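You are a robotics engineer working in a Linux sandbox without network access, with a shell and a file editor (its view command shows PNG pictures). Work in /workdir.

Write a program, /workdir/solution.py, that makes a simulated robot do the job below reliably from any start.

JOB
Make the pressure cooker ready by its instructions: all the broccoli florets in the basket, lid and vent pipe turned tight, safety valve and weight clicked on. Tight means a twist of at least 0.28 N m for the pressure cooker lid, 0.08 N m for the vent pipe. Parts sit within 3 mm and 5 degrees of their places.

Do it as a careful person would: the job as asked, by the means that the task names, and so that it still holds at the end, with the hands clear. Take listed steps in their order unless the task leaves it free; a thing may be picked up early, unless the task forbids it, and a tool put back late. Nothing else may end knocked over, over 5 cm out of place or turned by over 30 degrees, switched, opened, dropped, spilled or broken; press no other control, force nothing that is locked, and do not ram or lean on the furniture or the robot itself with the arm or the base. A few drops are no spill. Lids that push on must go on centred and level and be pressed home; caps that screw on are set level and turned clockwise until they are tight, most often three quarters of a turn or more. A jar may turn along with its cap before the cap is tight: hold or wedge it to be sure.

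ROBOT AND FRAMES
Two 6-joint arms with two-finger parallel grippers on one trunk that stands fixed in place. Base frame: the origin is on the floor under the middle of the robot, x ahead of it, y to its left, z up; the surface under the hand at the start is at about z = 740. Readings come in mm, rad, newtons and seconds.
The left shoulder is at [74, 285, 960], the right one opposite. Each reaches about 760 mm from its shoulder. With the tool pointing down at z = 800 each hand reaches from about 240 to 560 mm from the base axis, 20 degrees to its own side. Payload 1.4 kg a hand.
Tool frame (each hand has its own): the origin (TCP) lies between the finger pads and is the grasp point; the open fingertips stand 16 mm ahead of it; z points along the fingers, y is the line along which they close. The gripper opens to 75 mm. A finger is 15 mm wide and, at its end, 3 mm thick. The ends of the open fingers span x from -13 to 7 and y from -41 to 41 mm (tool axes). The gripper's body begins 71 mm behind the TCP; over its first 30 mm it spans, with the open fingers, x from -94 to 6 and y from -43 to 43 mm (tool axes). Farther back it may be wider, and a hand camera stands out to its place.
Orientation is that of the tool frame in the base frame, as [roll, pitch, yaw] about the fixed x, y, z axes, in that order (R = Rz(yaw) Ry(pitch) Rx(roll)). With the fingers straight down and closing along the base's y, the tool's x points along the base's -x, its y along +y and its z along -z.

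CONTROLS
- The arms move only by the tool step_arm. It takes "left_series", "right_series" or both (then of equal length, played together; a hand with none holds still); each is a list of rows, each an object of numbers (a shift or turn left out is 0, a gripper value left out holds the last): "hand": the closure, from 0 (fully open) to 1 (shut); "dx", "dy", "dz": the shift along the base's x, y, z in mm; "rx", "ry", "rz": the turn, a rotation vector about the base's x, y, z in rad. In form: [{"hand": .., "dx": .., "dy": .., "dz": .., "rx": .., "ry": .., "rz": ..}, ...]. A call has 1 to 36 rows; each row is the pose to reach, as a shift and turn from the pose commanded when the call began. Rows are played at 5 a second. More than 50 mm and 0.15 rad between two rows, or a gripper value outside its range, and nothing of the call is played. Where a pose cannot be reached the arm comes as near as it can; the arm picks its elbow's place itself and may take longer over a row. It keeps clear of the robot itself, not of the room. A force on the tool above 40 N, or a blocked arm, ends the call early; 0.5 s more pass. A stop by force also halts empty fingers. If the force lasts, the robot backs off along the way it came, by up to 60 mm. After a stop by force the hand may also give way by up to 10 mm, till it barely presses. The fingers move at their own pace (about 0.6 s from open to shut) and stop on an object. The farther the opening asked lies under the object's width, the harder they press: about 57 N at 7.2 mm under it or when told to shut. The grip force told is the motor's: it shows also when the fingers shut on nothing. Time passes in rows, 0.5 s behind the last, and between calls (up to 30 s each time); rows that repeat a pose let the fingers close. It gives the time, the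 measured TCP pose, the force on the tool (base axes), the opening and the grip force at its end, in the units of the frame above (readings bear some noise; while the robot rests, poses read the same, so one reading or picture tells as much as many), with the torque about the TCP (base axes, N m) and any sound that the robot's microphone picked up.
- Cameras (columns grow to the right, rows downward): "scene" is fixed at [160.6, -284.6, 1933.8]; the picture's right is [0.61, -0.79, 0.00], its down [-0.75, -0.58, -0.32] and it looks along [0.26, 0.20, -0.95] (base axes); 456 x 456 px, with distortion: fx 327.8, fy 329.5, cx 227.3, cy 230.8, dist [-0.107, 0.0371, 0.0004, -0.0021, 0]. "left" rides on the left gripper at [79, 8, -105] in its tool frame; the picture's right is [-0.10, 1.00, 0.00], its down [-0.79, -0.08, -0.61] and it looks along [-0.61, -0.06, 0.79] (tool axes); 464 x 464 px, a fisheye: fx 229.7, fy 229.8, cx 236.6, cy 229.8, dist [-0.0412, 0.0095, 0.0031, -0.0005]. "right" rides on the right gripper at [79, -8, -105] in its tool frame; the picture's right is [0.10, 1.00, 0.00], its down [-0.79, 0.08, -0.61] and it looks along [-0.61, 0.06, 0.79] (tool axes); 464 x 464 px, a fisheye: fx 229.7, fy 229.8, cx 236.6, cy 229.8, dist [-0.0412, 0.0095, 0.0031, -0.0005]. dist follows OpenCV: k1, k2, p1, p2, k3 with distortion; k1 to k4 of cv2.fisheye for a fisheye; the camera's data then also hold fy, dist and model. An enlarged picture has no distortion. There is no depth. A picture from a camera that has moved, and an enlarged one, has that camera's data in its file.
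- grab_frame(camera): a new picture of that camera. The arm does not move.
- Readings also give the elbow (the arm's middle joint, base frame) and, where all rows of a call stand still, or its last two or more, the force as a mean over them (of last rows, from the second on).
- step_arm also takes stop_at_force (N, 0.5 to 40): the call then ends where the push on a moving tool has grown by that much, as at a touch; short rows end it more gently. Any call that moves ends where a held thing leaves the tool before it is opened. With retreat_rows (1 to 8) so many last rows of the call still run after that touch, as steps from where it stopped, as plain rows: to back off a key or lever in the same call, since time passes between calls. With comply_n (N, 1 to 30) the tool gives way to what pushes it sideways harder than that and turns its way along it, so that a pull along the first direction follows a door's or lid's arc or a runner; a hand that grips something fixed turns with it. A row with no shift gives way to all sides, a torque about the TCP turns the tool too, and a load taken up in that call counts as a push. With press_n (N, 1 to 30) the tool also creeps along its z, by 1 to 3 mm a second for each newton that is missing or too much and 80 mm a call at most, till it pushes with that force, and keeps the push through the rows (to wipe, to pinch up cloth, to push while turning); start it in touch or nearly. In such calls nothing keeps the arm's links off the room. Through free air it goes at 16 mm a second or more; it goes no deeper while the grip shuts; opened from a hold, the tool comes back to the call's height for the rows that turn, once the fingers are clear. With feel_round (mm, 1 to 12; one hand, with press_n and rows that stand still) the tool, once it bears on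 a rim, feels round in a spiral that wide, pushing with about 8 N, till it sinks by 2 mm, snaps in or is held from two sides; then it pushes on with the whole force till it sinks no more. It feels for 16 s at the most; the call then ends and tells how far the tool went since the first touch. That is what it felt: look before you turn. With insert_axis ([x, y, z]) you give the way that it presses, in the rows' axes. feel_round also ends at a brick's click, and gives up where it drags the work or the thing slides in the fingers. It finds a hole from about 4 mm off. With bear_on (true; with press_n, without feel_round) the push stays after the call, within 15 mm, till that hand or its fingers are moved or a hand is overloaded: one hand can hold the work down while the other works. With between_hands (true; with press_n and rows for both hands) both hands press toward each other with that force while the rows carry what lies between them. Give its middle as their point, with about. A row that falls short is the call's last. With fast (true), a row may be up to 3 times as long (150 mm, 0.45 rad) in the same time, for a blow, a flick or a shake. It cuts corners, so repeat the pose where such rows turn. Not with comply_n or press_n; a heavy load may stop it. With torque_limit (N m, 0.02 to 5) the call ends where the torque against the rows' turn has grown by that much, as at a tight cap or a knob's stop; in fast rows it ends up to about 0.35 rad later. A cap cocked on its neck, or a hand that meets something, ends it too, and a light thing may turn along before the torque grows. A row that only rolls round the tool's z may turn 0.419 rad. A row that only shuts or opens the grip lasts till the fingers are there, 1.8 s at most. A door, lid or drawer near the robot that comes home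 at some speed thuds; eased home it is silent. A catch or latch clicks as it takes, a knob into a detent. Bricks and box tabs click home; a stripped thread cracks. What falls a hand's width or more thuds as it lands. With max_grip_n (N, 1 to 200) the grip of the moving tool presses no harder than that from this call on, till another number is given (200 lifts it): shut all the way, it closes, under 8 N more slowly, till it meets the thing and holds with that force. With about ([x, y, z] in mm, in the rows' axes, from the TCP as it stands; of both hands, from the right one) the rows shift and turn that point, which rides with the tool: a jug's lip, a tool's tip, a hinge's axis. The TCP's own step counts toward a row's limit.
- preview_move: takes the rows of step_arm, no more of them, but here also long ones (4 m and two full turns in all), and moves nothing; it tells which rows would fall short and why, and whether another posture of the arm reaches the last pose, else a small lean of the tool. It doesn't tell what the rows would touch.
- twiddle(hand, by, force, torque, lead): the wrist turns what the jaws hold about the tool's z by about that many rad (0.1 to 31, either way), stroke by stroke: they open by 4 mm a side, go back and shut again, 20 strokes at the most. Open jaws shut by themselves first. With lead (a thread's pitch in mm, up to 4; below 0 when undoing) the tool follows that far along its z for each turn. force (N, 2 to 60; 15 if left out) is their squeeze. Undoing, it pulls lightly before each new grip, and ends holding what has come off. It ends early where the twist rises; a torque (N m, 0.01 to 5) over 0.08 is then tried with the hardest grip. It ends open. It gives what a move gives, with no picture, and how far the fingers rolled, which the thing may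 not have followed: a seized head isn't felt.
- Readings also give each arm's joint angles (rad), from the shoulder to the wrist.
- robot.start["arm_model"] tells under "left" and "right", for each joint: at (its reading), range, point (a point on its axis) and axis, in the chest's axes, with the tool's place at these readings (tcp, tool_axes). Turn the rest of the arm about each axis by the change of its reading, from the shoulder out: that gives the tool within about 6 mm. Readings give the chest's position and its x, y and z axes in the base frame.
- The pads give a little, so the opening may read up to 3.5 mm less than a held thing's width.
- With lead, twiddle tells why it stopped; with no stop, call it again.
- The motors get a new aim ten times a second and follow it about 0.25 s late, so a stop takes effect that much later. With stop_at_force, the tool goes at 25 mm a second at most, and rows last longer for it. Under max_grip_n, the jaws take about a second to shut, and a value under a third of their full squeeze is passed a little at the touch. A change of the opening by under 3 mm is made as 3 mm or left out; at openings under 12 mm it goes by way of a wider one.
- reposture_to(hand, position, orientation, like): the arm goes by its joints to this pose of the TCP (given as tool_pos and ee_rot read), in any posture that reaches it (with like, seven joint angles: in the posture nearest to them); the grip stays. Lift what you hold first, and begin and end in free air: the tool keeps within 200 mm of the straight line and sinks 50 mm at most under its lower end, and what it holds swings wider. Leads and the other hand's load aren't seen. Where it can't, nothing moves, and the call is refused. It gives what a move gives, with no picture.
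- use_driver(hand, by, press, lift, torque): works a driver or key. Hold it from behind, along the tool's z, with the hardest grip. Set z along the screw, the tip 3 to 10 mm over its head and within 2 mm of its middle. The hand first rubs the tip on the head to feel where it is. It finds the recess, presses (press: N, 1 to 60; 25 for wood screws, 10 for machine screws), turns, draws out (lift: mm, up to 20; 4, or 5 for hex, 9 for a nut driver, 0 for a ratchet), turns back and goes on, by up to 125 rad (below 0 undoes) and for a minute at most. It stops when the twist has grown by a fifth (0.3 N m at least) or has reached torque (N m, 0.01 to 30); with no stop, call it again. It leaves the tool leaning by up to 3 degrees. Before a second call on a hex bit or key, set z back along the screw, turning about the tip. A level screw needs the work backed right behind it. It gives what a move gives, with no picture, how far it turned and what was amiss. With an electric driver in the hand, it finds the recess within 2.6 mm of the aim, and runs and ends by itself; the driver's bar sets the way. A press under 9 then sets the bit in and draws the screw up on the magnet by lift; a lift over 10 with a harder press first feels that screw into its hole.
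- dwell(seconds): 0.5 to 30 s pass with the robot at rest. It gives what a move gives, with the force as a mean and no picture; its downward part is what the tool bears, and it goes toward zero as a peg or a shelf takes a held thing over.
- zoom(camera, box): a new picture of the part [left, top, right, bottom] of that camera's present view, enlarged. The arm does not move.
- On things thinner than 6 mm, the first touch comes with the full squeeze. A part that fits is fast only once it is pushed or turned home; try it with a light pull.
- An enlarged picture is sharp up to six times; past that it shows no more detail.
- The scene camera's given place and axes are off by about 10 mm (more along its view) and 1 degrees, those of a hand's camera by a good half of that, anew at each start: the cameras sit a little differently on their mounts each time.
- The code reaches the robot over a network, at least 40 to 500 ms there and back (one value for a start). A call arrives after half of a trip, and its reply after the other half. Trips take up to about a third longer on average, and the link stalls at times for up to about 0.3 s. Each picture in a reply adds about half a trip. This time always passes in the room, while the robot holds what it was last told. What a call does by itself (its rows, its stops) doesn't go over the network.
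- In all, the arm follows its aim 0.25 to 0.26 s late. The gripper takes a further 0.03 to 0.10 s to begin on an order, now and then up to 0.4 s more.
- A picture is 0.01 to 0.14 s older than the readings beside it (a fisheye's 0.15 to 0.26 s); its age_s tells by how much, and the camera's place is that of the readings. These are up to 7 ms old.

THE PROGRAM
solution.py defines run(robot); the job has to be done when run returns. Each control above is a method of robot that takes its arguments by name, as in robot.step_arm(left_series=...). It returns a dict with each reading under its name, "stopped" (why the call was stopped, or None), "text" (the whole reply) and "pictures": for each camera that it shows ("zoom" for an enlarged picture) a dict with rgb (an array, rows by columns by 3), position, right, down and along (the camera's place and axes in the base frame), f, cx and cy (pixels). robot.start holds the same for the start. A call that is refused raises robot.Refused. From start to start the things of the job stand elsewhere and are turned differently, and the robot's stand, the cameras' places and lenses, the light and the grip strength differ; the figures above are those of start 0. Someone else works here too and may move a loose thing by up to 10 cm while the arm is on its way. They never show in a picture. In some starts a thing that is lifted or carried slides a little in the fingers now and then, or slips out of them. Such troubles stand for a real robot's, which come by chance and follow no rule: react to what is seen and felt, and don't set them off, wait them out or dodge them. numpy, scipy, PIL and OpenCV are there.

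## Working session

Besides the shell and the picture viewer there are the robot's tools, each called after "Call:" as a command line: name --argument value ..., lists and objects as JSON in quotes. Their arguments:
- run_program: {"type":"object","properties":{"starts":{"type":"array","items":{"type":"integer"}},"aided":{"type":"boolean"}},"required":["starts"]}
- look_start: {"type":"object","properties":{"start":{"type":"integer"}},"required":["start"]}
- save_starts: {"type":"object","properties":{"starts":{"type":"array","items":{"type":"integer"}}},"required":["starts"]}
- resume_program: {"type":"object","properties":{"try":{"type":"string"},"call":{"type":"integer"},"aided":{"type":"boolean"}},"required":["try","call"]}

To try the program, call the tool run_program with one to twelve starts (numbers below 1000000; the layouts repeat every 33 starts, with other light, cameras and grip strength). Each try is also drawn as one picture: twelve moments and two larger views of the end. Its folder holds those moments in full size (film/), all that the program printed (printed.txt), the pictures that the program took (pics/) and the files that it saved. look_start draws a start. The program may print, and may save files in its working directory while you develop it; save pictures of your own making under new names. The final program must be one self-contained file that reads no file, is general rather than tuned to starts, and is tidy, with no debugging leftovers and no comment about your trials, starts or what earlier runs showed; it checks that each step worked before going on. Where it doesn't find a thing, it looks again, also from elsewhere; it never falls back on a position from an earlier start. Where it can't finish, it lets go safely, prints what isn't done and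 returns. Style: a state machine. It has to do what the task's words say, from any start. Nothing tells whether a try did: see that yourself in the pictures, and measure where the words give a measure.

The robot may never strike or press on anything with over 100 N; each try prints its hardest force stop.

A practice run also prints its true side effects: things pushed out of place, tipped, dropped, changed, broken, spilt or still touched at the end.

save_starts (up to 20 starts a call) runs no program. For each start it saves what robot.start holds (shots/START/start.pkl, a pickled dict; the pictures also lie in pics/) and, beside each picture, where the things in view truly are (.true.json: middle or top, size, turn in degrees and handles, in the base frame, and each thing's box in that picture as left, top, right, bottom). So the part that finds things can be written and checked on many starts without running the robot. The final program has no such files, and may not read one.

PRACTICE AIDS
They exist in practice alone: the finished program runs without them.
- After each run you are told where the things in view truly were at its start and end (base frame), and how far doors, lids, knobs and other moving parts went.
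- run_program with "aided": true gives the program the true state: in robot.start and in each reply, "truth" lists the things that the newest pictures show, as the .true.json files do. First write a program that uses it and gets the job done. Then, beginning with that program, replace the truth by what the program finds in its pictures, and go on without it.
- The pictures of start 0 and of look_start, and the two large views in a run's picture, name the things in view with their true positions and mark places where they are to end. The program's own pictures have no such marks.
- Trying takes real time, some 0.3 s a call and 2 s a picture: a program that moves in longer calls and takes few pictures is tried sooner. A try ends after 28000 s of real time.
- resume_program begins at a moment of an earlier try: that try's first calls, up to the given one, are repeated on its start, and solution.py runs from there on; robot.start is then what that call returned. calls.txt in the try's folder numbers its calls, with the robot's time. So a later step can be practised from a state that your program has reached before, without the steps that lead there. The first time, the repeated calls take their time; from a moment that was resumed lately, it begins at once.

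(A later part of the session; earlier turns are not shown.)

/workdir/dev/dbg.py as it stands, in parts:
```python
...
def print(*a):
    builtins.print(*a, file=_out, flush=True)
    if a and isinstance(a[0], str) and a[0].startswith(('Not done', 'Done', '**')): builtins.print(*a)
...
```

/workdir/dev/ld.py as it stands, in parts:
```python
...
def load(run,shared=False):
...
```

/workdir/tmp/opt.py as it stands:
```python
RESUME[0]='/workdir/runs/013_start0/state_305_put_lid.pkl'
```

```bash
cd /workdir; cat dev/src/70_bench.py dev/src/80_job.py dev/dbg.py dev/mk.sh dev/build.sh
```

```text
# ---------------------------------------------------------------- finding, taking and setting down

# Azimuth (degrees), radius, height, pitch and roll (degrees) of the postures from which the table is searched.
LOOKOUTS = {"left": [(-35, 300, 250, 8, 0), (-20, 330, 220, 3, 60), (-12, 320, 240, 28, 0), (22, 310, 240, 20, 0),
                     (18, 330, 220, 3, -65)],
            "right": [(40, 300, 250, 8, 0), (15, 330, 220, 3, -60), (18, 320, 240, 28, 0), (-4, 300, 240, 12, 0),
                      (5, 330, 220, 3, 60)]}


class Bench:
    """The two arms and what they know of the table."""

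    def __init__(self, robot):
        readings = dict(robot.start)
        self.left, self.right = self.arms = [Arm(robot, side, readings) for side in ("left", "right")]
        self.calibration, self.chart = Calibration(self.arms), None
        self.pot, self.lid, self.basket, self.trivet, self.ring = self.big = [Pot(), Lid(), Basket(), Trivet(), Ring()]
        self.pipe, self.valve, self.weight, self.florets = Pipe(), Valve(), Weight(), [Floret() for _ in range(3)]
        self.things = self.big + [self.pipe, self.valve, self.weight] + self.florets
        self.ring.level = TABLE + 15

    def room(self, *without):
        if self.chart is None:
            return Room(None, [[(520, 50, SOLID, 400, TABLE + 120)]])
        held = [arm.held for arm in self.arms]
        return Room(self.chart, [thing.obstacles() for thing in self.things
                                 if thing.frame is not None and thing not in without and thing not in held])

    def park(self, arm):
        """Draw the arm up and swing it out to its own side, as far as the wall allows."""
        azimuths = [45] if arm is self.left else [-5] if self.chart is None else [-45, -35, -25, -15, -5]
        tools = np.array([arm.reach.tool([rad(azimuth), 250, 220, 0.1, 0, 0]) for azimuth in azimuths])
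        tool = tools[np.argmax(np.minimum(self.room().clearance(tools, hand_shape(FULL_OPENING)), 50))]
        if gap(arm.tool, tool)[0] > 30:
            arm.travel(tool, self.room())

    def use(self, arm):
        self.park(self.right if arm is self.left else self.left)

    def look_about(self, arm, swing=0.0):
        """Go from lookout to lookout and give a picture at each."""
        self.use(arm)
        for azimuth, radius, height, pitch, roll in LOOKOUTS[arm.side]:
            posture = [rad(azimuth + swing), radius, height, rad(pitch), 0, rad(roll)]
            arm.travel(arm.reach.tool(posture), self.room(), FULL_OPENING)
            yield arm.view()

    def survey(self, swing):
        """Calibrate both hands, chart the table and find the things on it."""
        views = []
        for arm in self.arms:
            own, fingers = zip(*[(view, arm.finger_view()) for view in self.look_about(arm, swing)])
            if not arm.calibrate_camera(fingers):
                raise Trouble("the %s camera does not make out its fingers" % arm.side)
            for view in own:
                view.aim()
            arm.table_tint = table_tint(own)
            views += own
        self.calibration = Calibration(self.arms)
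        for thing in self.big:
            sightings = round_sightings(thing, views)
            if not sightings:
                raise Trouble("the %s is not to be seen" % thing.name)
            for _, _, view, found in sightings:
                self.calibration.add(view, found.frame, thing, thing.level)
        self.calibration.solve(4)
        for view in views:
            view.aim()
        for thing in self.big:
            thing.frame = thing.find_turn(views, pose([*self.calibration.marks[thing.mark], thing.level]))
            thing.fitted = True
        self.chart = Chart(views, self.big[:4], self.ring.place)
        for thing in self.things[len(self.big):]:
            self.pick_out(thing, views)

    def pick_out(self, thing, views):
        """Find roughly where a thing stands on the table. True if these pictures show it."""
        if thing.small:
            covers = [self.pot, self.lid, self.basket] + [self.ring] * (thing is self.weight)
            claimed = [other.place for other in self.things
                       if other is not thing and other.name == thing.name and other.frame is not None]
            places = [place for place in small_sightings(thing, views, covers, self.chart)
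                      if all(flat_distance(place, other) > 30 for other in claimed)]
            if not places:
                return False
            thing.level = self.chart.level(places[0])
            frame = pose([*places[0][:2], thing.level])
        else:
            sightings = round_sightings(thing, views)
            if not sightings:
                return False
            _, _, view, found = max(sightings, key=lambda one: one[1])
            frame = thing.find_turn([view], found.frame)
        thing.frame, thing.mark, thing.fitted = frame, object(), not thing.small
        return True

    def search(self, arm, thing):
        """Look for a thing that is not where it was: from here, from higher up, then from all the lookouts."""
        if self.pick_out(thing, [arm.view()]):
            return
        arm.travel(arm.drawn_in(raised(arm.tool, max(TABLE + 230 - arm.tool[2, 3], 0))), self.room(), FULL_OPENING)
        if self.pick_out(thing, [arm.view()]):
            return
        for swing in (0, 8):
            for other in sorted(self.arms, key=lambda one: one is not arm):
                if self.pick_out(thing, list(self.look_about(other, swing))):
                    return
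        raise Trouble("the %s is nowhere to be seen" % thing.name)

    def sight(self, arm, thing, spread):
        """Measure a thing at rest that is thought to be within that spread of its frame. True if it is there."""
        view = arm.close_view(thing.middle, thing.top / 2 + 12 + 1.5 * spread) if thing.small else arm.view()
        frame = thing.measure(view, spread)
        if frame is None:
            return False
        if flat_distance(frame[:3, 3], thing.place) > 20:
            thing.mark = object()
        if thing.bands and tilt_of(frame) < rad(4) and abs(frame[2, 3] - thing.level) < 10:
            local = inverse(view.camera) @ frame
            self.calibration.add(view, frame, thing, thing.level)
            self.calibration.solve(1)
            view.aim()
            frame = view.camera @ local
        thing.frame, thing.fitted = frame, True
        return True

    def inspect(self, thing):
        """Get a close look at a thing of which only the place is known."""
        for _ in range(4):
            if thing.frame is None:
                self.search(self.left, thing)
            if thing.fitted:
                return
            tools = pose(thing.middle) @ np.array([grip(np.zeros(3), 80, lean, yaw) for lean in (0, 20, 40)
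                                                   for yaw in range(0, 360, 20)])
            costs = np.array([effort(arm, tools, self.room(), FULL_OPENING) for arm in self.arms])
            side, index = np.unravel_index(costs.argmin(), costs.shape)
            if costs.min() == np.inf:
                raise Trouble("the %s is out of reach" % thing.name)
            self.use(self.arms[side])
            self.arms[side].travel(tools[index], self.room(), FULL_OPENING)
            if not self.sight(self.arms[side], thing, 22):
                self.search(self.arms[side], thing)
        if not thing.fitted:
            raise Trouble("the %s cannot be made out" % thing.name)

    def grasp(self, arm, thing, tool):
        """Steer the fingers to that pose on the thing and shut them. False if it turned out to be elsewhere."""
        own = inverse(thing.frame) @ tool
        self.use(arm)
        arm.travel(arm.drawn_in(backed(tool, HOVER)), self.room(), thing.opening)
        for back, spread in ((NEAR, 15), (0, 6)):
            if not self.sight(arm, thing, spread):
                arm.line(arm.drawn_in(raised(arm.tool, 50)))
                self.search(arm, thing)
                return False
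            length, angle = gap(thing.frame @ own, tool)
            if length > 1.2 * spread or angle > rad(15):
                arm.line(arm.drawn_in(raised(arm.tool, back)))
                return False
            tool = thing.frame @ own
            arm.settle(backed(tool, back), 50.0)
        arm.shut(thing.squeeze)
        thing.mark = object()
        if not thing.width[0] < arm.opening < thing.width[1]:
            self.let_go(arm, thing.opening)
            raise Trouble("the fingers missed the " + thing.name)
        arm.held, arm.hold = thing, inverse(own)
        return True

    def take(self, arm, thing, tool):
        if not self.grasp(arm, thing, tool):
            return False
        arm.steer(arm.drawn_in(raised(arm.tool, 30)), 50.0)
        self.check_hold(arm)
        return True

    def check_hold(self, arm, view=None):
        """See that the thing is still in the hand, and how it sits there."""
        thing = arm.held
        thing.frame = arm.tool @ arm.hold
        if arm.opening < thing.width[0]:
            raise Trouble("the %s slipped out of the fingers" % thing.name)
        if thing.edges:
            view = view or (arm.close_view(thing.middle, thing.top / 2 + 16) if thing.small else arm.view())
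            found = fit(view, thing.edges, thing.frame, leeway_in_hand(arm.tool, 3, 0.06), 6, thing.pivot)
            if found.score > thing.least_score:
                thing.frame, arm.hold = found.frame, inverse(arm.tool) @ found.frame

    def easiest(self, arm, frames):
        """Of the frames that the held thing might get, the one that suits the arm best."""
        cost = effort(arm, frames @ inverse(arm.hold), self.room(), arm.held.release)
        return frames[np.argmin(np.where(cost < np.inf, cost, 1000 - arm.slack(frames @ inverse(arm.hold))))]

    def let_go(self, arm, opening, rise=45.0):
        if arm.held:
            arm.held.frame, arm.held = arm.tool @ arm.hold, None
        arm.set_opening(opening, max_grip_n=200)
        arm.line(arm.drawn_in(raised(arm.tool, rise)), 60.0)

    def set_down(self, arm, frame, level):
        thing = arm.held
        frame = self.easiest(arm, spun(frame, [0, np.pi] if is_lying(frame) else thing.symmetry))
        arm.travel(arm.drawn_in(raised(frame, 25) @ inverse(arm.hold)), self.room())
        self.check_hold(arm)
        arm.settle(raised(frame, 10) @ inverse(arm.hold), 50.0)
        arm.steer(raised(frame, -1) @ inverse(arm.hold), 20.0)
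        self.let_go(arm, thing.release)
        thing.frame, thing.level = frame, level

    def fetch(self, thing, goal=None, keep_off=None):
        """Get a thing into the left hand with a grip that suits the goal, or else just off the ground to keep off."""
        for _ in range(10):
            self.inspect(thing)
            move = plan_move(thing, self.arms, self.room(thing), goal, keep_off)
            if self.take(move.arm, thing, move.tool):
                if move.spot:
                    self.set_down(move.arm, *move.spot)
                if not move.spot or keep_off is not None:
                    return
        raise Trouble("the %s could not be got hold of" % thing.name)


# ---------------------------------------------------------------- the job's states

TRIVET_SEAT, BASKET_SEAT, RING_SEAT = 5.0, 30.0, 110.0


class Job(Bench):
    """Each state does a step, checks it and names the state that comes next."""

    def __init__(self, robot):
        super().__init__(robot)
        self.tries = collections.Counter()
        self.way = None

    def look_around(self):
        self.survey(8 * self.tries["look_around"])
        return "clear_way"

    def loose(self):
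        return [thing for thing in self.things[1:] if thing.frame is not None]

    def clear_way(self):
        self.way, in_the_way = plan_way(self.pot, self.left.reach.foot, self.chart, self.loose())
        keep_off = np.array([[*point, SOLID, 100, 0] for point in self.way] + [[*self.way[-1], SOLID, 145, 0]])
        for thing in in_the_way:
            self.fetch(thing, keep_off=keep_off)
        return "slide_pot"

    def slide_pot(self):
        arm, pot = self.left, self.pot
        for _ in range(6):
            if flat_distance(pot.place, self.way[-1]) < 9:
                return "put_trivet"
            way = self.way[min(np.argmin(np.linalg.norm(self.way - pot.place[:2], axis=1)) + 1, len(self.way) - 1):]
            swing = wrap(2 * (arm.reach.bearing(way[-1]) - heading(pot.frame[:, 0]))) / 2
            frames = np.array([pot.frame] + [shifted(turned(pot.frame, turn(share * swing * UP)), [*(point - pot.place[:2]), 0])
                                             for point, share in zip(way, np.linspace(0, 1, len(way) + 1)[1:])])
            grips, drawbacks, _ = (np.array(part) for part in zip(*pot.grips()))
            grips = (spun(np.eye(4), ALL_ROUND)[:, None] @ grips).reshape(-1, 4, 4)
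            tools = frames[:, None] @ grips
            costs = effort(arm, tools, self.room(pot), pot.opening)
            reached = np.sum(np.cumsum(costs, 0) < np.inf, 0)
            pulling = np.mean(np.sum(unit(np.diff(frames[:, :2, 3], axis=0))[:, None]
                                     * unit(tools[1:, :, :2, 3] - frames[1:, None, :2, 3]), 2), 0)
            total = (costs[0] + np.mean(np.where(costs < np.inf, costs, 25), 0) + np.tile(drawbacks, len(ALL_ROUND))
                     - 4 * pulling + np.where(reached > 1, 0, np.inf))
            best = total.argmin()
            if total[best] == np.inf:
                raise Trouble("the pot is out of reach")
            if self.grasp(arm, pot, tools[0, best]):
                arm.follow(list(frames[:reached[best]] @ inverse(frames[0]) @ arm.tool), 60.0)
                self.let_go(arm, pot.release, 60)
                view = self.look_into_pot(15)
                pot.frame = pot.find_turn([view], pot.frame)
        raise Trouble("the pot does not come to its place")

    def align(self, seat, height, within):
        """Hold the thing that high over its seat in the pot, as judged from a picture of both."""
        arm = self.left
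        for _ in range(3):
            view = arm.view()
            self.check_hold(arm, view)
            frame = self.pot.measure(view, 4, arm.held if arm.held.opaque else None)
            self.pot.frame = self.pot.frame if frame is None else frame
            goal = self.pot.frame @ raised(seat, height)
            off = flat_distance(apply(inverse(goal), arm.held.place), (0, 0))
            print("   align", height, "off", apply(inverse(goal), arm.held.place))
            arm.settle(goal @ inverse(arm.hold), 40.0)
            if off < within:
                break

    def look_into_pot(self, spread=8):
        """A picture from over the pot's middle, with the pot measured in it."""
        arm = self.left
        tools = spun(pose(self.pot.middle), ALL_ROUND) @ grip([60, 0, 0], 85, 0)
        cost = effort(arm, tools, self.room(), FULL_OPENING) + [gap(tool, arm.tool)[1] for tool in tools]
        self.use(arm)
        arm.travel(tools[cost.argmin()], self.room(), FULL_OPENING)
        view = arm.view()
        frame = self.pot.measure(view, spread)
        if frame is None:
            raise Trouble("the pot is not where it was")
        self.pot.frame = frame
        return view

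    def bring_to_pot(self, thing, seats, drop):
        """Set a thing on one of those seats in the pot's frame, letting go that high over it."""
        arm, pot = self.left, self.pot
        self.fetch(thing, pot.frame @ raised(seats, max(drop, 0)))
        seat = raised(inverse(pot.frame) @ self.easiest(arm, pot.frame @ raised(seats, drop)), -drop)
        depth = pot.top - seat[2, 3]
        arm.travel(arm.drawn_in(pot.frame @ raised(seat, depth + 14) @ inverse(arm.hold)), self.room())
        self.align(seat, depth + 8, 1.2)
        if depth > 20:
            arm.settle(pot.frame @ raised(seat, depth / 2) @ inverse(arm.hold), 40.0)
        return self.leave_in_pot(thing, pot.frame @ raised(seat, drop) @ inverse(arm.hold))

    def leave_in_pot(self, thing, tool):
        arm = self.left
        arm.line(tool, 25.0, stop_at_force=14)
        tool = arm.tool
        self.let_go(arm, thing.release, max(self.pot.place[2] + self.pot.top + 35 - tool[2, 3], 30))
        thing.level = thing.place[2]
        return tool

    def put_in_pot(self, thing, height, drop):
        """Seat a round thing in the pot, and shift it until it is seen to be in the middle."""
        arm = self.left
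        tool = self.bring_to_pot(thing, spun(pose(height * UP), ALL_ROUND), drop)
        for _ in range(4):
            frame = thing.measure(self.look_into_pot(), 5)
            if frame is None:
                raise Trouble("the %s is not in the pot" % thing.name)
            thing.frame, local = frame, inverse(self.pot.frame) @ frame
            print("   seated", thing.name, local[:3, 3], np.degrees(tilt_of(local)))
            if norm(local[:2, 3]) < 1.9 and tilt_of(local) < rad(4) or thing is self.ring:
                return
            arm.travel(arm.drawn_in(raised(tool, self.pot.place[2] + self.pot.top + 35 - tool[2, 3])), self.room(), thing.release)
            arm.settle(raised(tool, 1), 50.0)
            arm.shut(thing.squeeze)
            tool = shifted(arm.tool, -self.pot.frame[:3, :2] @ local[:2, 3])
            arm.steer(raised(arm.tool, 4), 20.0)
            arm.settle(raised(tool, 4), 20.0, 0.4)
            tool = self.leave_in_pot(thing, raised(tool, -1))

    def put_trivet(self):
        self.put_in_pot(self.trivet, TRIVET_SEAT, -1.0)
        return "put_basket"

    def put_basket(self):
        self.put_in_pot(self.basket, BASKET_SEAT, -1.0)
        return "put_florets"

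    def put_florets(self):
        ahead = self.left.reach.bearing(self.pot.place) - heading(self.pot.frame[:, 0])
        for floret, angle in zip(self.florets, (0, 115, -115)):
            seats = spun(np.eye(4), ahead + rad(angle + np.array([-6, 0, 6]))) @ pose([-33, 0, BASKET_SEAT + 3])
            self.bring_to_pot(floret, seats, 10.0)
        self.look_into_pot()
        return "put_ring"

    def put_ring(self):
        self.put_in_pot(self.ring, RING_SEAT, 3.0)
        return "put_lid"

    def put_lid(self):
        return "stop"


def run(robot):
    job, state = Job(robot), "look_around"
    while state != "stop":
        state = getattr(job, state)()


# ---- development only
import io, os, pickle, time
np.set_printoptions(precision=1, suppress=True, linewidth=200)
LOG, TAG, TRUTH, CALLS = [], [''], {}, [0]
VERBOSE = 1
import builtins
_out = open('debug.txt', 'w')
def print(*a):
    builtins.print(*a, file=_out, flush=True)
    if a and isinstance(a[0], str) and a[0].startswith(('Not done', 'Done', '**')): builtins.print(*a)
_call, _fit, _view = Arm.call, fit, Arm.view
def _logged_call(self, control, **arguments):
    reply = _call(self, control, **arguments)
    CALLS[0] += 1
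    if reply.get('stopped'): print('   !! stopped', self.side, reply['stopped'])
    if 'sound' in reply.get('text', '') or 'heard' in reply.get('text', ''): print('   ~~', [l for l in reply['text'].split('\n') if 'sound' in l or 'heard' in l])
    if 'pictures' in reply and len(reply['pictures']):
        p = dict(list(reply['pictures'].values())[0])
        p['rgb'] = cv2.imencode('.png', p['rgb'])[1]
        LOG.append(dict(tag=TAG[0], side=self.side, pic=p, tool=self.reading, mount=self.mount.copy(), errors=self.errors.copy(), opening=self.opening, t=reply.get('t'),
                        q=self.readings.get(self.side + '_joint angles'), truth=reply.get('truth'), fits=[], call=CALLS[0], tint=self.table_tint))
    return reply
Arm.call = _logged_call
def _logged_view(self, box=None):
    view = _view(self, box); view.index = len(LOG) - 1
    return view
Arm.view = _logged_view
def true_near(view, frame, name):
    ts = [t for t in LOG[view.index]['truth'] or [] if name.split()[-1] == t['name'].split()[-1]]
    return min(ts, key=lambda t: norm(np.array(t['centre']) - frame[:3, 3]), default=None)
def fit(view, model, guess, information, search=0.0, height=0.0):
    f = _fit(view, model, guess, information, search, height)
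    if TAG[0] != 'look_around' and hasattr(view, 'index') and view.index < len(LOG):
        rows = model(apply(inverse(f.frame), view.eye)); u = view.project(apply(f.frame, rows[:, :3]))
        name = getattr(model, '__name__', '?').replace('_edges', '')
        LOG[view.index]['fits'].append(dict(name=name, pixels=u[view.shows(u)], score=f.score, frame=f.frame, guess=guess))
        if VERBOSE and (f.score > .45 or len(LOG[view.index]['fits']) < 2):
            t = true_near(view, f.frame, name)
            extra = ''
            if t:
                c = apply(f.frame, [0, 0, t['size'][2] / 2]); extra = 'true %s y%.0f t%.0f err %s' % (t['centre'], t['yaw'], t['tilt'], c - t['centre'])
            print('   #%d %s s%.2f v%.2f at %s tilt %s d %s %s' % (view.index, name, f.score, f.seen, f.place, np.degrees(f.frame[:2, 2]), f.place - guess[:3, 3], extra))
    return f
def save_log():
    pickle.dump(LOG, open('log.pkl', 'wb'))
class _P(pickle.Pickler):
    def persistent_id(self, o):
        if o is self.robot: return 'robot'
        if isinstance(o, type) and globals().get(o.__name__) is o and o.__module__ == __name__: return o.__name__
class _U(pickle.Unpickler):
    def persistent_load(self, k): return self.robot if k == 'robot' else globals()[k]
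def dump(robot, job, state):
    with open('state_%03d_%s.pkl' % (CALLS[0], state), 'wb') as f:
        p = _P(f); p.robot = robot; p.dump((job, state, CALLS[0]))
def resume(robot, path):
    u = _U(open(path, 'rb')); u.robot = robot
    job, state, CALLS[0] = u.load()
    return job, state
def _wrap_state(name):
    method = getattr(Job, name)
    def state(self):
        TAG[0] = name; dump(self.left.robot, self, name)
        print('==', name, 'call', CALLS[0], 'cpu %.0f' % time.process_time())
        if name == STOP_AT[0]: raise SystemExit
        return method(self)
    setattr(Job, name, state)
STOP_AT = [None]
for _n in [n for n, v in list(vars(Job).items()) if callable(v) and v.__code__.co_argcount == 1 and any(('"%s"' % n) in l for l in open('/workdir/dev/src/80_job.py'))]: _wrap_state(_n)
_plan_move = plan_move
def plan_move(thing, *a, **k):
    m = _plan_move(thing, *a, **k)
    print('   plan %s: %s cost %.1f lean %.0f roll %.0f spot %s' % (thing.name, m.arm.side, m.cost, np.degrees(np.arccos(-m.tool[2, 2])), np.degrees(m.arm.reach.posture(m.tool)[5]), m.spot and (m.spot[0][:3, 3], 'lying' * int(is_lying(m.spot[0])))))
    return m
_shut = Arm.shut
def _logged_shut(self, squeeze):
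    a = self.tool; _shut(self, squeeze)
    print('   shut %.1f force %.1f moved %s F %s' % (self.opening, self.readings[self.side + '_gripper_force'], self.tool[:3, 3] - a[:3, 3], self.force))
Arm.shut = _logged_shut
_run = run
RESUME = [None]
def run(robot):
    try:
        if RESUME[0]:
            job, state = resume(robot, RESUME[0])
            if 'carry_out' in globals(): carry_out(job, state)
            else:
                while state != 'stop': state = getattr(job, state)()
        else: _run(robot)
    except SystemExit: pass
    except Exception:
        import traceback; print(' ', traceback.format_exc()); print('**', traceback.format_exc()[-300:])
    finally: save_log()

_fm = Floret.measure
def _floret_measure(self, view, spread):
    f = _fm(self, view, spread)
    t = f is not None and true_near(view, f, 'floret')
    print('   #%d floret' % view.index, None if f is None else (f[:3, 3], round(np.degrees(heading(f[:, 0])))), t and (t['centre'], t['yaw'] + 90, t['tilt'], apply(inverse(f), t['centre'])))
    if f is not None: LOG[view.index]['fits'].append(dict(name='floret', pixels=view.project(apply(f, [(x, 0, 21) for x in range(-38, 13, 2)] + [(0, y, 21) for y in range(-23, 24, 2)])), score=1, frame=f))
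    return f
Floret.measure = _floret_measure
#!/bin/bash
# mk.sh [stop_state|-] [resume pickle] : development build
cd /workdir; { [ -n "$1" ] && [ "$1" != - ] && echo "STOP_AT[0]='$1'"; [ -n "$2" ] && echo "RESUME[0]='$(realpath $2)'"; true; } > tmp/opt.py
dev/build.sh dev/dbg.py tmp/opt.py $3
#!/bin/bash
cd /workdir; cat dev/src/*.py "$@" > solution.py; python3 -m py_compile solution.py
```

View /workdir/start0/pics/000_scene.png

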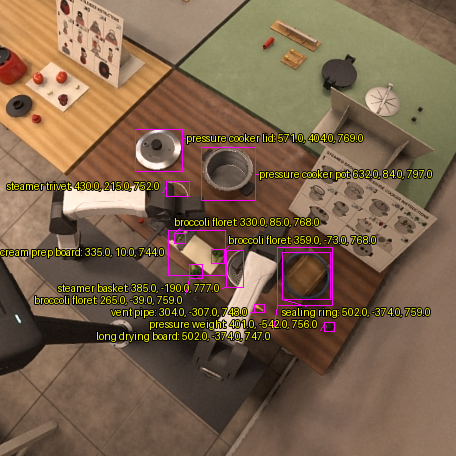

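```bash
cd /workdir; cat tmp/x.py; ls runs/014_start0 runs/014_start0/pics | head -60; cat runs/014_start0/debug.txt | tail -60; cat runs/014_start0/calls.txt | tail -5; cat dev/see.py
```

```text
def say(arm,tag):
    print('  ',tag,'z %.1f'%arm.tool[2,3],arm.tool[:2,3],'F',arm.force,'T',np.array(arm.readings['left_wrist_torque'])*1000,'roll %.0f'%np.degrees(arm.reach.posture(arm.tool)[5]),'open %.1f'%arm.opening)
def truth(arm,*names):
    arm.view(); print('   truth',[(t['name'].split()[-1],t['centre'],t['yaw'],t['tilt']) for t in LOG[-1]['truth'] if t['name'].split()[-1] in names])
def put_lid(self):
    arm,pot,lid=self.left,self.pot,self.lid
    seats=spun(pose(105*UP),ALL_ROUND)
    self.fetch(lid,pot.frame@seats)
    frame=self.easiest(arm,pot.frame@seats)
    arm.travel(raised(frame,35)@inverse(arm.hold),self.room())
    self.check_hold(arm); truth(arm,'lid','pot')
    arm.settle(raised(frame,20)@inverse(arm.hold),30); say(arm,'above'); truth(arm,'lid','pot')
    for h in range(16,-12,-2):
        arm.line(raised(arm.tool,-2),20); say(arm,'lidz %.1f'%((arm.tool@arm.hold)[2,3]-pot.place[2]))
        if arm.force[2]>12: break
    print(arm.text)
    truth(arm,'lid','pot')
    self.let_go(arm,lid.release); lid.level=lid.place[2]
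    truth(arm,'lid','pot')
    tools=spun(lid.frame,ALL_ROUND)@lid.grip(0)
    roll=arm.reach.posture(tools)[5]
    tool=tools[np.argmin(abs(roll-rad(95)))]
    print(self.grasp(arm,lid,tool)); say(arm,'gripped'); truth(arm,'lid','pot')
    start=arm.tool; c=lid.place
    for k in range(1,13):
        ok=arm.play([turned(start,turn(-rad(15*(k-1)+s)*UP),c) for s in (5,10,15)],torque_limit=0.4); say(arm,'turned %d'%(15*k))
        if k%2==0 or not ok: truth(arm,'lid','pot')
        if not ok: print(arm.text); break
    return 'stop'
Job.put_lid=put_lid
runs/014_start0:
calls.txt
debug.txt
film
film.png
log.pkl
pics
printed.txt
solution.py

runs/014_start0/pics:
349_left.json
349_left.png
352_left.json
352_left.png
354_left.json
354_left.png
358_left.json
358_left.png
361_left.json
361_left.png
362_left.json
362_left.png
365_left.json
365_left.png
379_left.json
379_left.png
382_left.json
382_left.png
385_left.json
385_left.png
388_left.json
388_left.png
391_left.json
391_left.png
394_left.json
394_left.png
397_left.json
397_left.png
400_left.json
400_left.png
403_left.json
403_left.png
406_left.json
406_left.png
409_left.json
409_left.png
   truth [('pot', [406.0, 227.0, 797.0], -12.0, 0), ('lid', [405.0, 229.0, 892.0], 160.0, 1)]
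   lidz 121.8 z 910.3 [407.1 230. ] F [-1.4 -0.2 -4.5] T [-30.  40.  20.] roll -1 open 42.7
   lidz 120.7 z 909.2 [407.1 230.3] F [ 1.3 -0.3 -4. ] T [  0.  10. -20.] roll -1 open 42.7
   lidz 119.1 z 907.6 [407.4 230. ] F [ 0.1 -0.6 -4.1] T [10. 20. 10.] roll -1 open 42.7
   lidz 116.7 z 905.2 [407.6 230.5] F [-0.5  0.5 -3.4] T [10. 60. 80.] roll -1 open 42.7
   lidz 114.2 z 902.7 [407.6 230.9] F [ 0.9 -1.  -3.3] T [ 0. 20.  0.] roll -1 open 42.7
   lidz 112.1 z 900.6 [407.2 230.1] F [-0.7 -0.9 -2.5] T [-50.   0.  20.] roll -1 open 42.7
   lidz 110.6 z 899.1 [407.7 229.6] F [ 0.1  0.8 -3.7] T [-30.   0.  10.] roll -1 open 42.7
   lidz 109.4 z 897.9 [408.1 229.6] F [ 2.  -1.6  0.4] T [220. -90. -10.] roll -1 open 42.7
   lidz 108.8 z 897.2 [408. 230.] F [ 2.3 -2.5  1.2] T [ 770. -120.  -50.] roll -1 open 42.7
   lidz 108.3 z 896.7 [408.2 229.9] F [ 1.8 -3.7  5.2] T [400. -70. -80.] roll -1 open 42.7
   lidz 107.9 z 896.3 [407.9 229.4] F [ 2.5 -1.3  8.3] T [180.  40. -10.] roll -1 open 42.7
   lidz 107.5 z 895.9 [407.8 229.6] F [ 4.  -1.8 11.5] T [130.  40. -40.] roll -1 open 42.7
   lidz 107.2 z 895.6 [408.2 229.8] F [ 3.1 -3.4 17. ] T [410. -80. -20.] roll -1 open 42.7
t: 533.1
left_tool_pos: [406.2, 229.3, 892.7]
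left_ee_rot: [-3.1, 0.009, 2.91]
left_wrist_force: [3.1, -3.4, 17.0]
left_wrist_torque: [0.41, -0.08, -0.02]
left_opening: 42.7
left_gripper_force: 57.1
left_joint angles: [0.187, 0.513, 0.0, 1.524, 1.098, 1.529, -0.045]
left_elbow: [206.8, 271.9, 1190.0]
right_tool_pos: [214.2, -461.1, 1010.6]
right_ee_rot: [-3.117, 0.105, 2.384]
right_wrist_force: [0.7, -0.2, 0.2]
right_wrist_torque: [0.0, -0.02, 0.01]
right_opening: 17.3
right_gripper_force: 0.0
right_joint angles: [-0.785, -0.11, 0.0, 1.794, 1.351, 1.592, -0.028]
right_elbow: [53.9, -294.1, 1222.0]
left joints allow a turn about the tool's z of: [2.094, -2.094]
chest position: [-0.2, -0.2, 960.1]
chest axes: [[1.0, 0.0, 0.0002], [0.0, 1.0, 0.0002], [-0.0002, -0.0002, 1.0]]
   truth [('pot', [405.0, 228.0, 797.0], -12.0, 0), ('lid', [405.0, 228.0, 877.0], 160.0, 0)]
   truth [('pot', [405.0, 228.0, 797.0], -12.0, 0), ('lid', [405.0, 228.0, 877.0], 160.0, 0)]
   #8 lid s0.57 v0.93 at [407.9 229.3 847.4] tilt [-0.1 -0.5] d [-0.7  0.2 -0.2] true [405.0, 228.0, 877.0] y160 t0 err [ 2.8  1.  -0.6]
   #9 lid s0.57 v0.89 at [407.6 228.2 848.2] tilt [-0.1 -0.5] d [-0.3 -1.   0.7] true [405.0, 228.0, 877.0] y160 t0 err [ 2.5 -0.   0.2]
   shut 42.9 force 56.7 moved [-0.9 -0.3 -0.3] F [1.9 0.9 0.6]
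True
   gripped z 898.0 [407.2 227.8] F [1.9 0.9 0.6] T [-50. 100. -30.] roll 92 open 42.9
   truth [('pot', [405.0, 228.0, 797.0], -12.0, 0), ('lid', [405.0, 228.0, 877.0], 160.0, 0)]
   turned 15 z 897.6 [407.7 229.1] F [ 0.  -1.7 -1.1] T [180. 600.  30.] roll 78 open 42.9
   turned 30 z 897.2 [407.3 227.9] F [-3.7  1.2  0.8] T [ -80. -140.   40.] roll 62 open 42.9
   truth [('pot', [405.0, 228.0, 797.0], -12.0, 0), ('lid', [405.0, 228.0, 876.0], 129.0, 0)]
   turned 45 z 897.2 [407.5 227.8] F [-2.2  2.3  0.2] T [-560. -320.   60.] roll 49 open 42.9
   turned 60 z 897.1 [408.8 228. ] F [-6.6  2.2 -3.3] T [-320. -390.   20.] roll 36 open 42.9
   truth [('pot', [407.0, 228.0, 797.0], -13.0, 0), ('lid', [408.0, 228.0, 876.0], 100.0, 0)]
   turned 75 z 896.8 [410.7 227.6] F [-0.8  1.1 -3.5] T [-230.  -10.  140.] roll 23 open 42.9
   turned 90 z 897.0 [410.4 225.9] F [-1.9  1.  -5.1] T [-190.  -10.  150.] roll 8 open 42.9
   truth [('pot', [410.0, 225.0, 797.0], -29.0, 0), ('lid', [410.0, 225.0, 875.0], 70.0, 0)]
   turned 105 z 896.5 [410.1 224.7] F [-0.7 -0.1 -4.3] T [-170.   20.  180.] roll -5 open 42.9
   turned 120 z 897.2 [406.4 225.6] F [ 2.5 -1.4 -5.9] T [-210.   30.  140.] roll -18 open 42.9
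   truth [('pot', [406.0, 224.0, 797.0], -57.0, 0), ('lid', [406.0, 224.0, 875.0], 40.0, 0)]
   turned 135 z 897.4 [403.6 226.2] F [ 3.8 -1.3 -6.2] T [-320.  260.  150.] roll -32 open 42.9
   turned 150 z 897.3 [401.8 227.7] F [ 3.8 -1.4 -5.3] T [-350.  410.  150.] roll -45 open 42.9
   truth [('pot', [400.0, 226.0, 797.0], -86.0, 0), ('lid', [400.0, 226.0, 875.0], 10.0, 0)]
   turned 165 z 897.8 [404.2 230.5] F [ 2.7 -0.8 -8. ] T [-140.  370.  130.] roll -60 open 42.9
   turned 180 z 897.8 [403.3 228.3] F [ 2.2 -1.8 -5.4] T [-170.  540.  150.] roll -74 open 42.9
   truth [('pot', [400.0, 226.0, 798.0], -117.0, 0), ('lid', [400.0, 226.0, 875.0], -20.0, 0)]
359 563.1 s step_arm
360 563.2 s grab_frame
361 564.7 s step_arm
362 566.1 s step_arm
363 566.2 s grab_frame
import sys,pickle,glob,cv2,numpy as np
run=sorted(glob.glob('/workdir/runs/%s*'%sys.argv[1]))[-1]; L=pickle.load(open(run+'/log.pkl','rb')); ims=[]
a=sys.argv[2:]; raw='-r' in a; big='-b' in a; a=[x for x in a if x[0]!='-' or x[1].isdigit()]
idx=[]
for x in a: idx+=list(range(*map(int,x.split(':')))) if ':' in x else [int(x)]
S=2 if big else 1
for i in idx:
    e=L[i]; im=cv2.imdecode(e['pic']['rgb'],1); im=cv2.resize(im,None,fx=S,fy=S,interpolation=cv2.INTER_CUBIC); im=(255*(im/255.)**.7).astype(np.uint8)
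    best={}
    for f in e['fits']:
        if f['name'] not in best or f['score']>best[f['name']]['score']: best[f['name']]=f
    for f,c in zip([] if raw else best.values(),[(0,255,0),(255,0,255),(0,255,255),(255,255,0)]):
        for p in f['pixels']: cv2.circle(im,tuple(int(round(k)) for k in (p+.5)*S-.5),S-1,c,-1)
    cv2.putText(im,'%d %s'%(i,' '.join('%s %.2f'%(f['name'],f['score']) for f in best.values())),(4,14),0,.45,(255,255,0),1); ims.append(im)
c=min(len(ims),2 if big else 3 if len(ims) in(3,5,6,9) else 4)
while len(ims)%c: ims.append(0*ims[0])
cv2.imwrite('/workdir/tmp/a.png',np.vstack([np.hstack(ims[i:i+c]) for i in range(0,len(ims),c)])[...,::-1])
```

```bash
cd /workdir; cat runs/014_start0/printed.txt | tail -20; python3 dev/see.py 014 0 3 7 9 -r -b; python3 -c "
import json;d=json.load(open('shots/0/pics/000_scene.true.json'))
for t in (d if isinstance(d,list) else d['things']): print(t)
" 2>&1 | head -30; ls shots/0 shots/0/pics
```

```text
{'name': 'pressure cooker pot', 'centre': [632.0, 84.0, 797.0], 'size': [244.0, 184.0, 114.0], 'yaw': -95.0, 'tilt': 0, 'foot_top_z': [740.0, 854.0], 'box': [201, 147, 255, 200]}
{'name': 'steamer trivet', 'centre': [430.0, 215.0, 752.0], 'size': [145.0, 145.0, 25.0], 'yaw': -81.0, 'tilt': 0, 'foot_top_z': [740.0, 765.0], 'box': [166, 181, 189, 196]}
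{'name': 'steamer basket', 'centre': [385.0, -190.0, 777.0], 'size': [146.0, 146.0, 74.0], 'yaw': -90.0, 'tilt': 0, 'foot_top_z': [740.0, 814.0], 'box': [226, 250, 243, 287]}
{'name': 'broccoli floret', 'centre': [330.0, 85.0, 768.0], 'size': [46.0, 50.0, 40.0], 'yaw': -90.0, 'tilt': 0, 'foot_top_z': [748.0, 788.0], 'box': [174, 233, 185, 243]}
{'name': 'broccoli floret', 'centre': [265.0, -39.0, 759.0], 'size': [46.0, 50.0, 41.0], 'yaw': -173.0, 'tilt': 49, 'foot_top_z': [723.0, 795.0], 'box': [189, 264, 202, 278]}
{'name': 'broccoli floret', 'centre': [359.0, -73.0, 768.0], 'size': [46.0, 49.0, 40.0], 'yaw': -64.0, 'tilt': 0, 'foot_top_z': [748.0, 788.0], 'box': [211, 249, 224, 263]}
{'name': 'sealing ring', 'centre': [502.0, -374.0, 759.0], 'size': [174.0, 174.0, 9.0], 'yaw': -96.0, 'tilt': 0, 'foot_top_z': [755.0, 764.0], 'box': [282, 252, 330, 299]}
{'name': 'pressure cooker lid', 'centre': [571.0, 404.0, 769.0], 'size': [195.0, 195.0, 58.0], 'yaw': -68.0, 'tilt': 0, 'foot_top_z': [740.0, 798.0], 'box': [135, 129, 182, 171]}
{'name': 'safety valve', 'centre': [292.0, 248.0, 750.0], 'size': [18.0, 18.0, 20.0], 'yaw': 51.0, 'tilt': 0, 'foot_top_z': [740.0, 760.0]}
{'name': 'vent pipe', 'centre': [304.0, -307.0, 748.0], 'size': [17.0, 20.0, 32.0], 'yaw': -84.0, 'tilt': 90, 'foot_top_z': [740.0, 757.0], 'box': [254, 304, 264, 312]}
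{'name': 'pressure weight', 'centre': [401.0, -542.0, 756.0], 'size': [30.0, 30.0, 33.0], 'yaw': -161.0, 'tilt': 0, 'foot_top_z': [740.0, 773.0], 'box': [324, 322, 334, 331]}
{'name': 'cream prep board', 'centre': [335.0, 10.0, 744.0], 'size': [210.0, 85.0, 8.0], 'yaw': -90.0, 'tilt': 0, 'foot_top_z': [740.0, 748.0], 'box': [168, 230, 225, 275]}
{'name': 'long drying board', 'centre': [502.0, -374.0, 747.0], 'size': [110.0, 190.0, 15.0], 'yaw': -96.0, 'tilt': 0, 'foot_top_z': [740.0, 755.0], 'box': [277, 247, 332, 305]}
{'name': 'valve holder', 'centre': [360.0, 360.0, 744.0], 'size': [48.0, 46.0, 9.0], 'yaw': -90.0, 'tilt': 0, 'foot_top_z': [740.0, 749.0]}
shots/0:
pics
start.pkl

shots/0/pics:
000_left.json
000_left.png
000_left.true.json
000_right.json
000_right.png
000_right.true.json
000_scene.json
000_scene.png
000_scene.true.json
```

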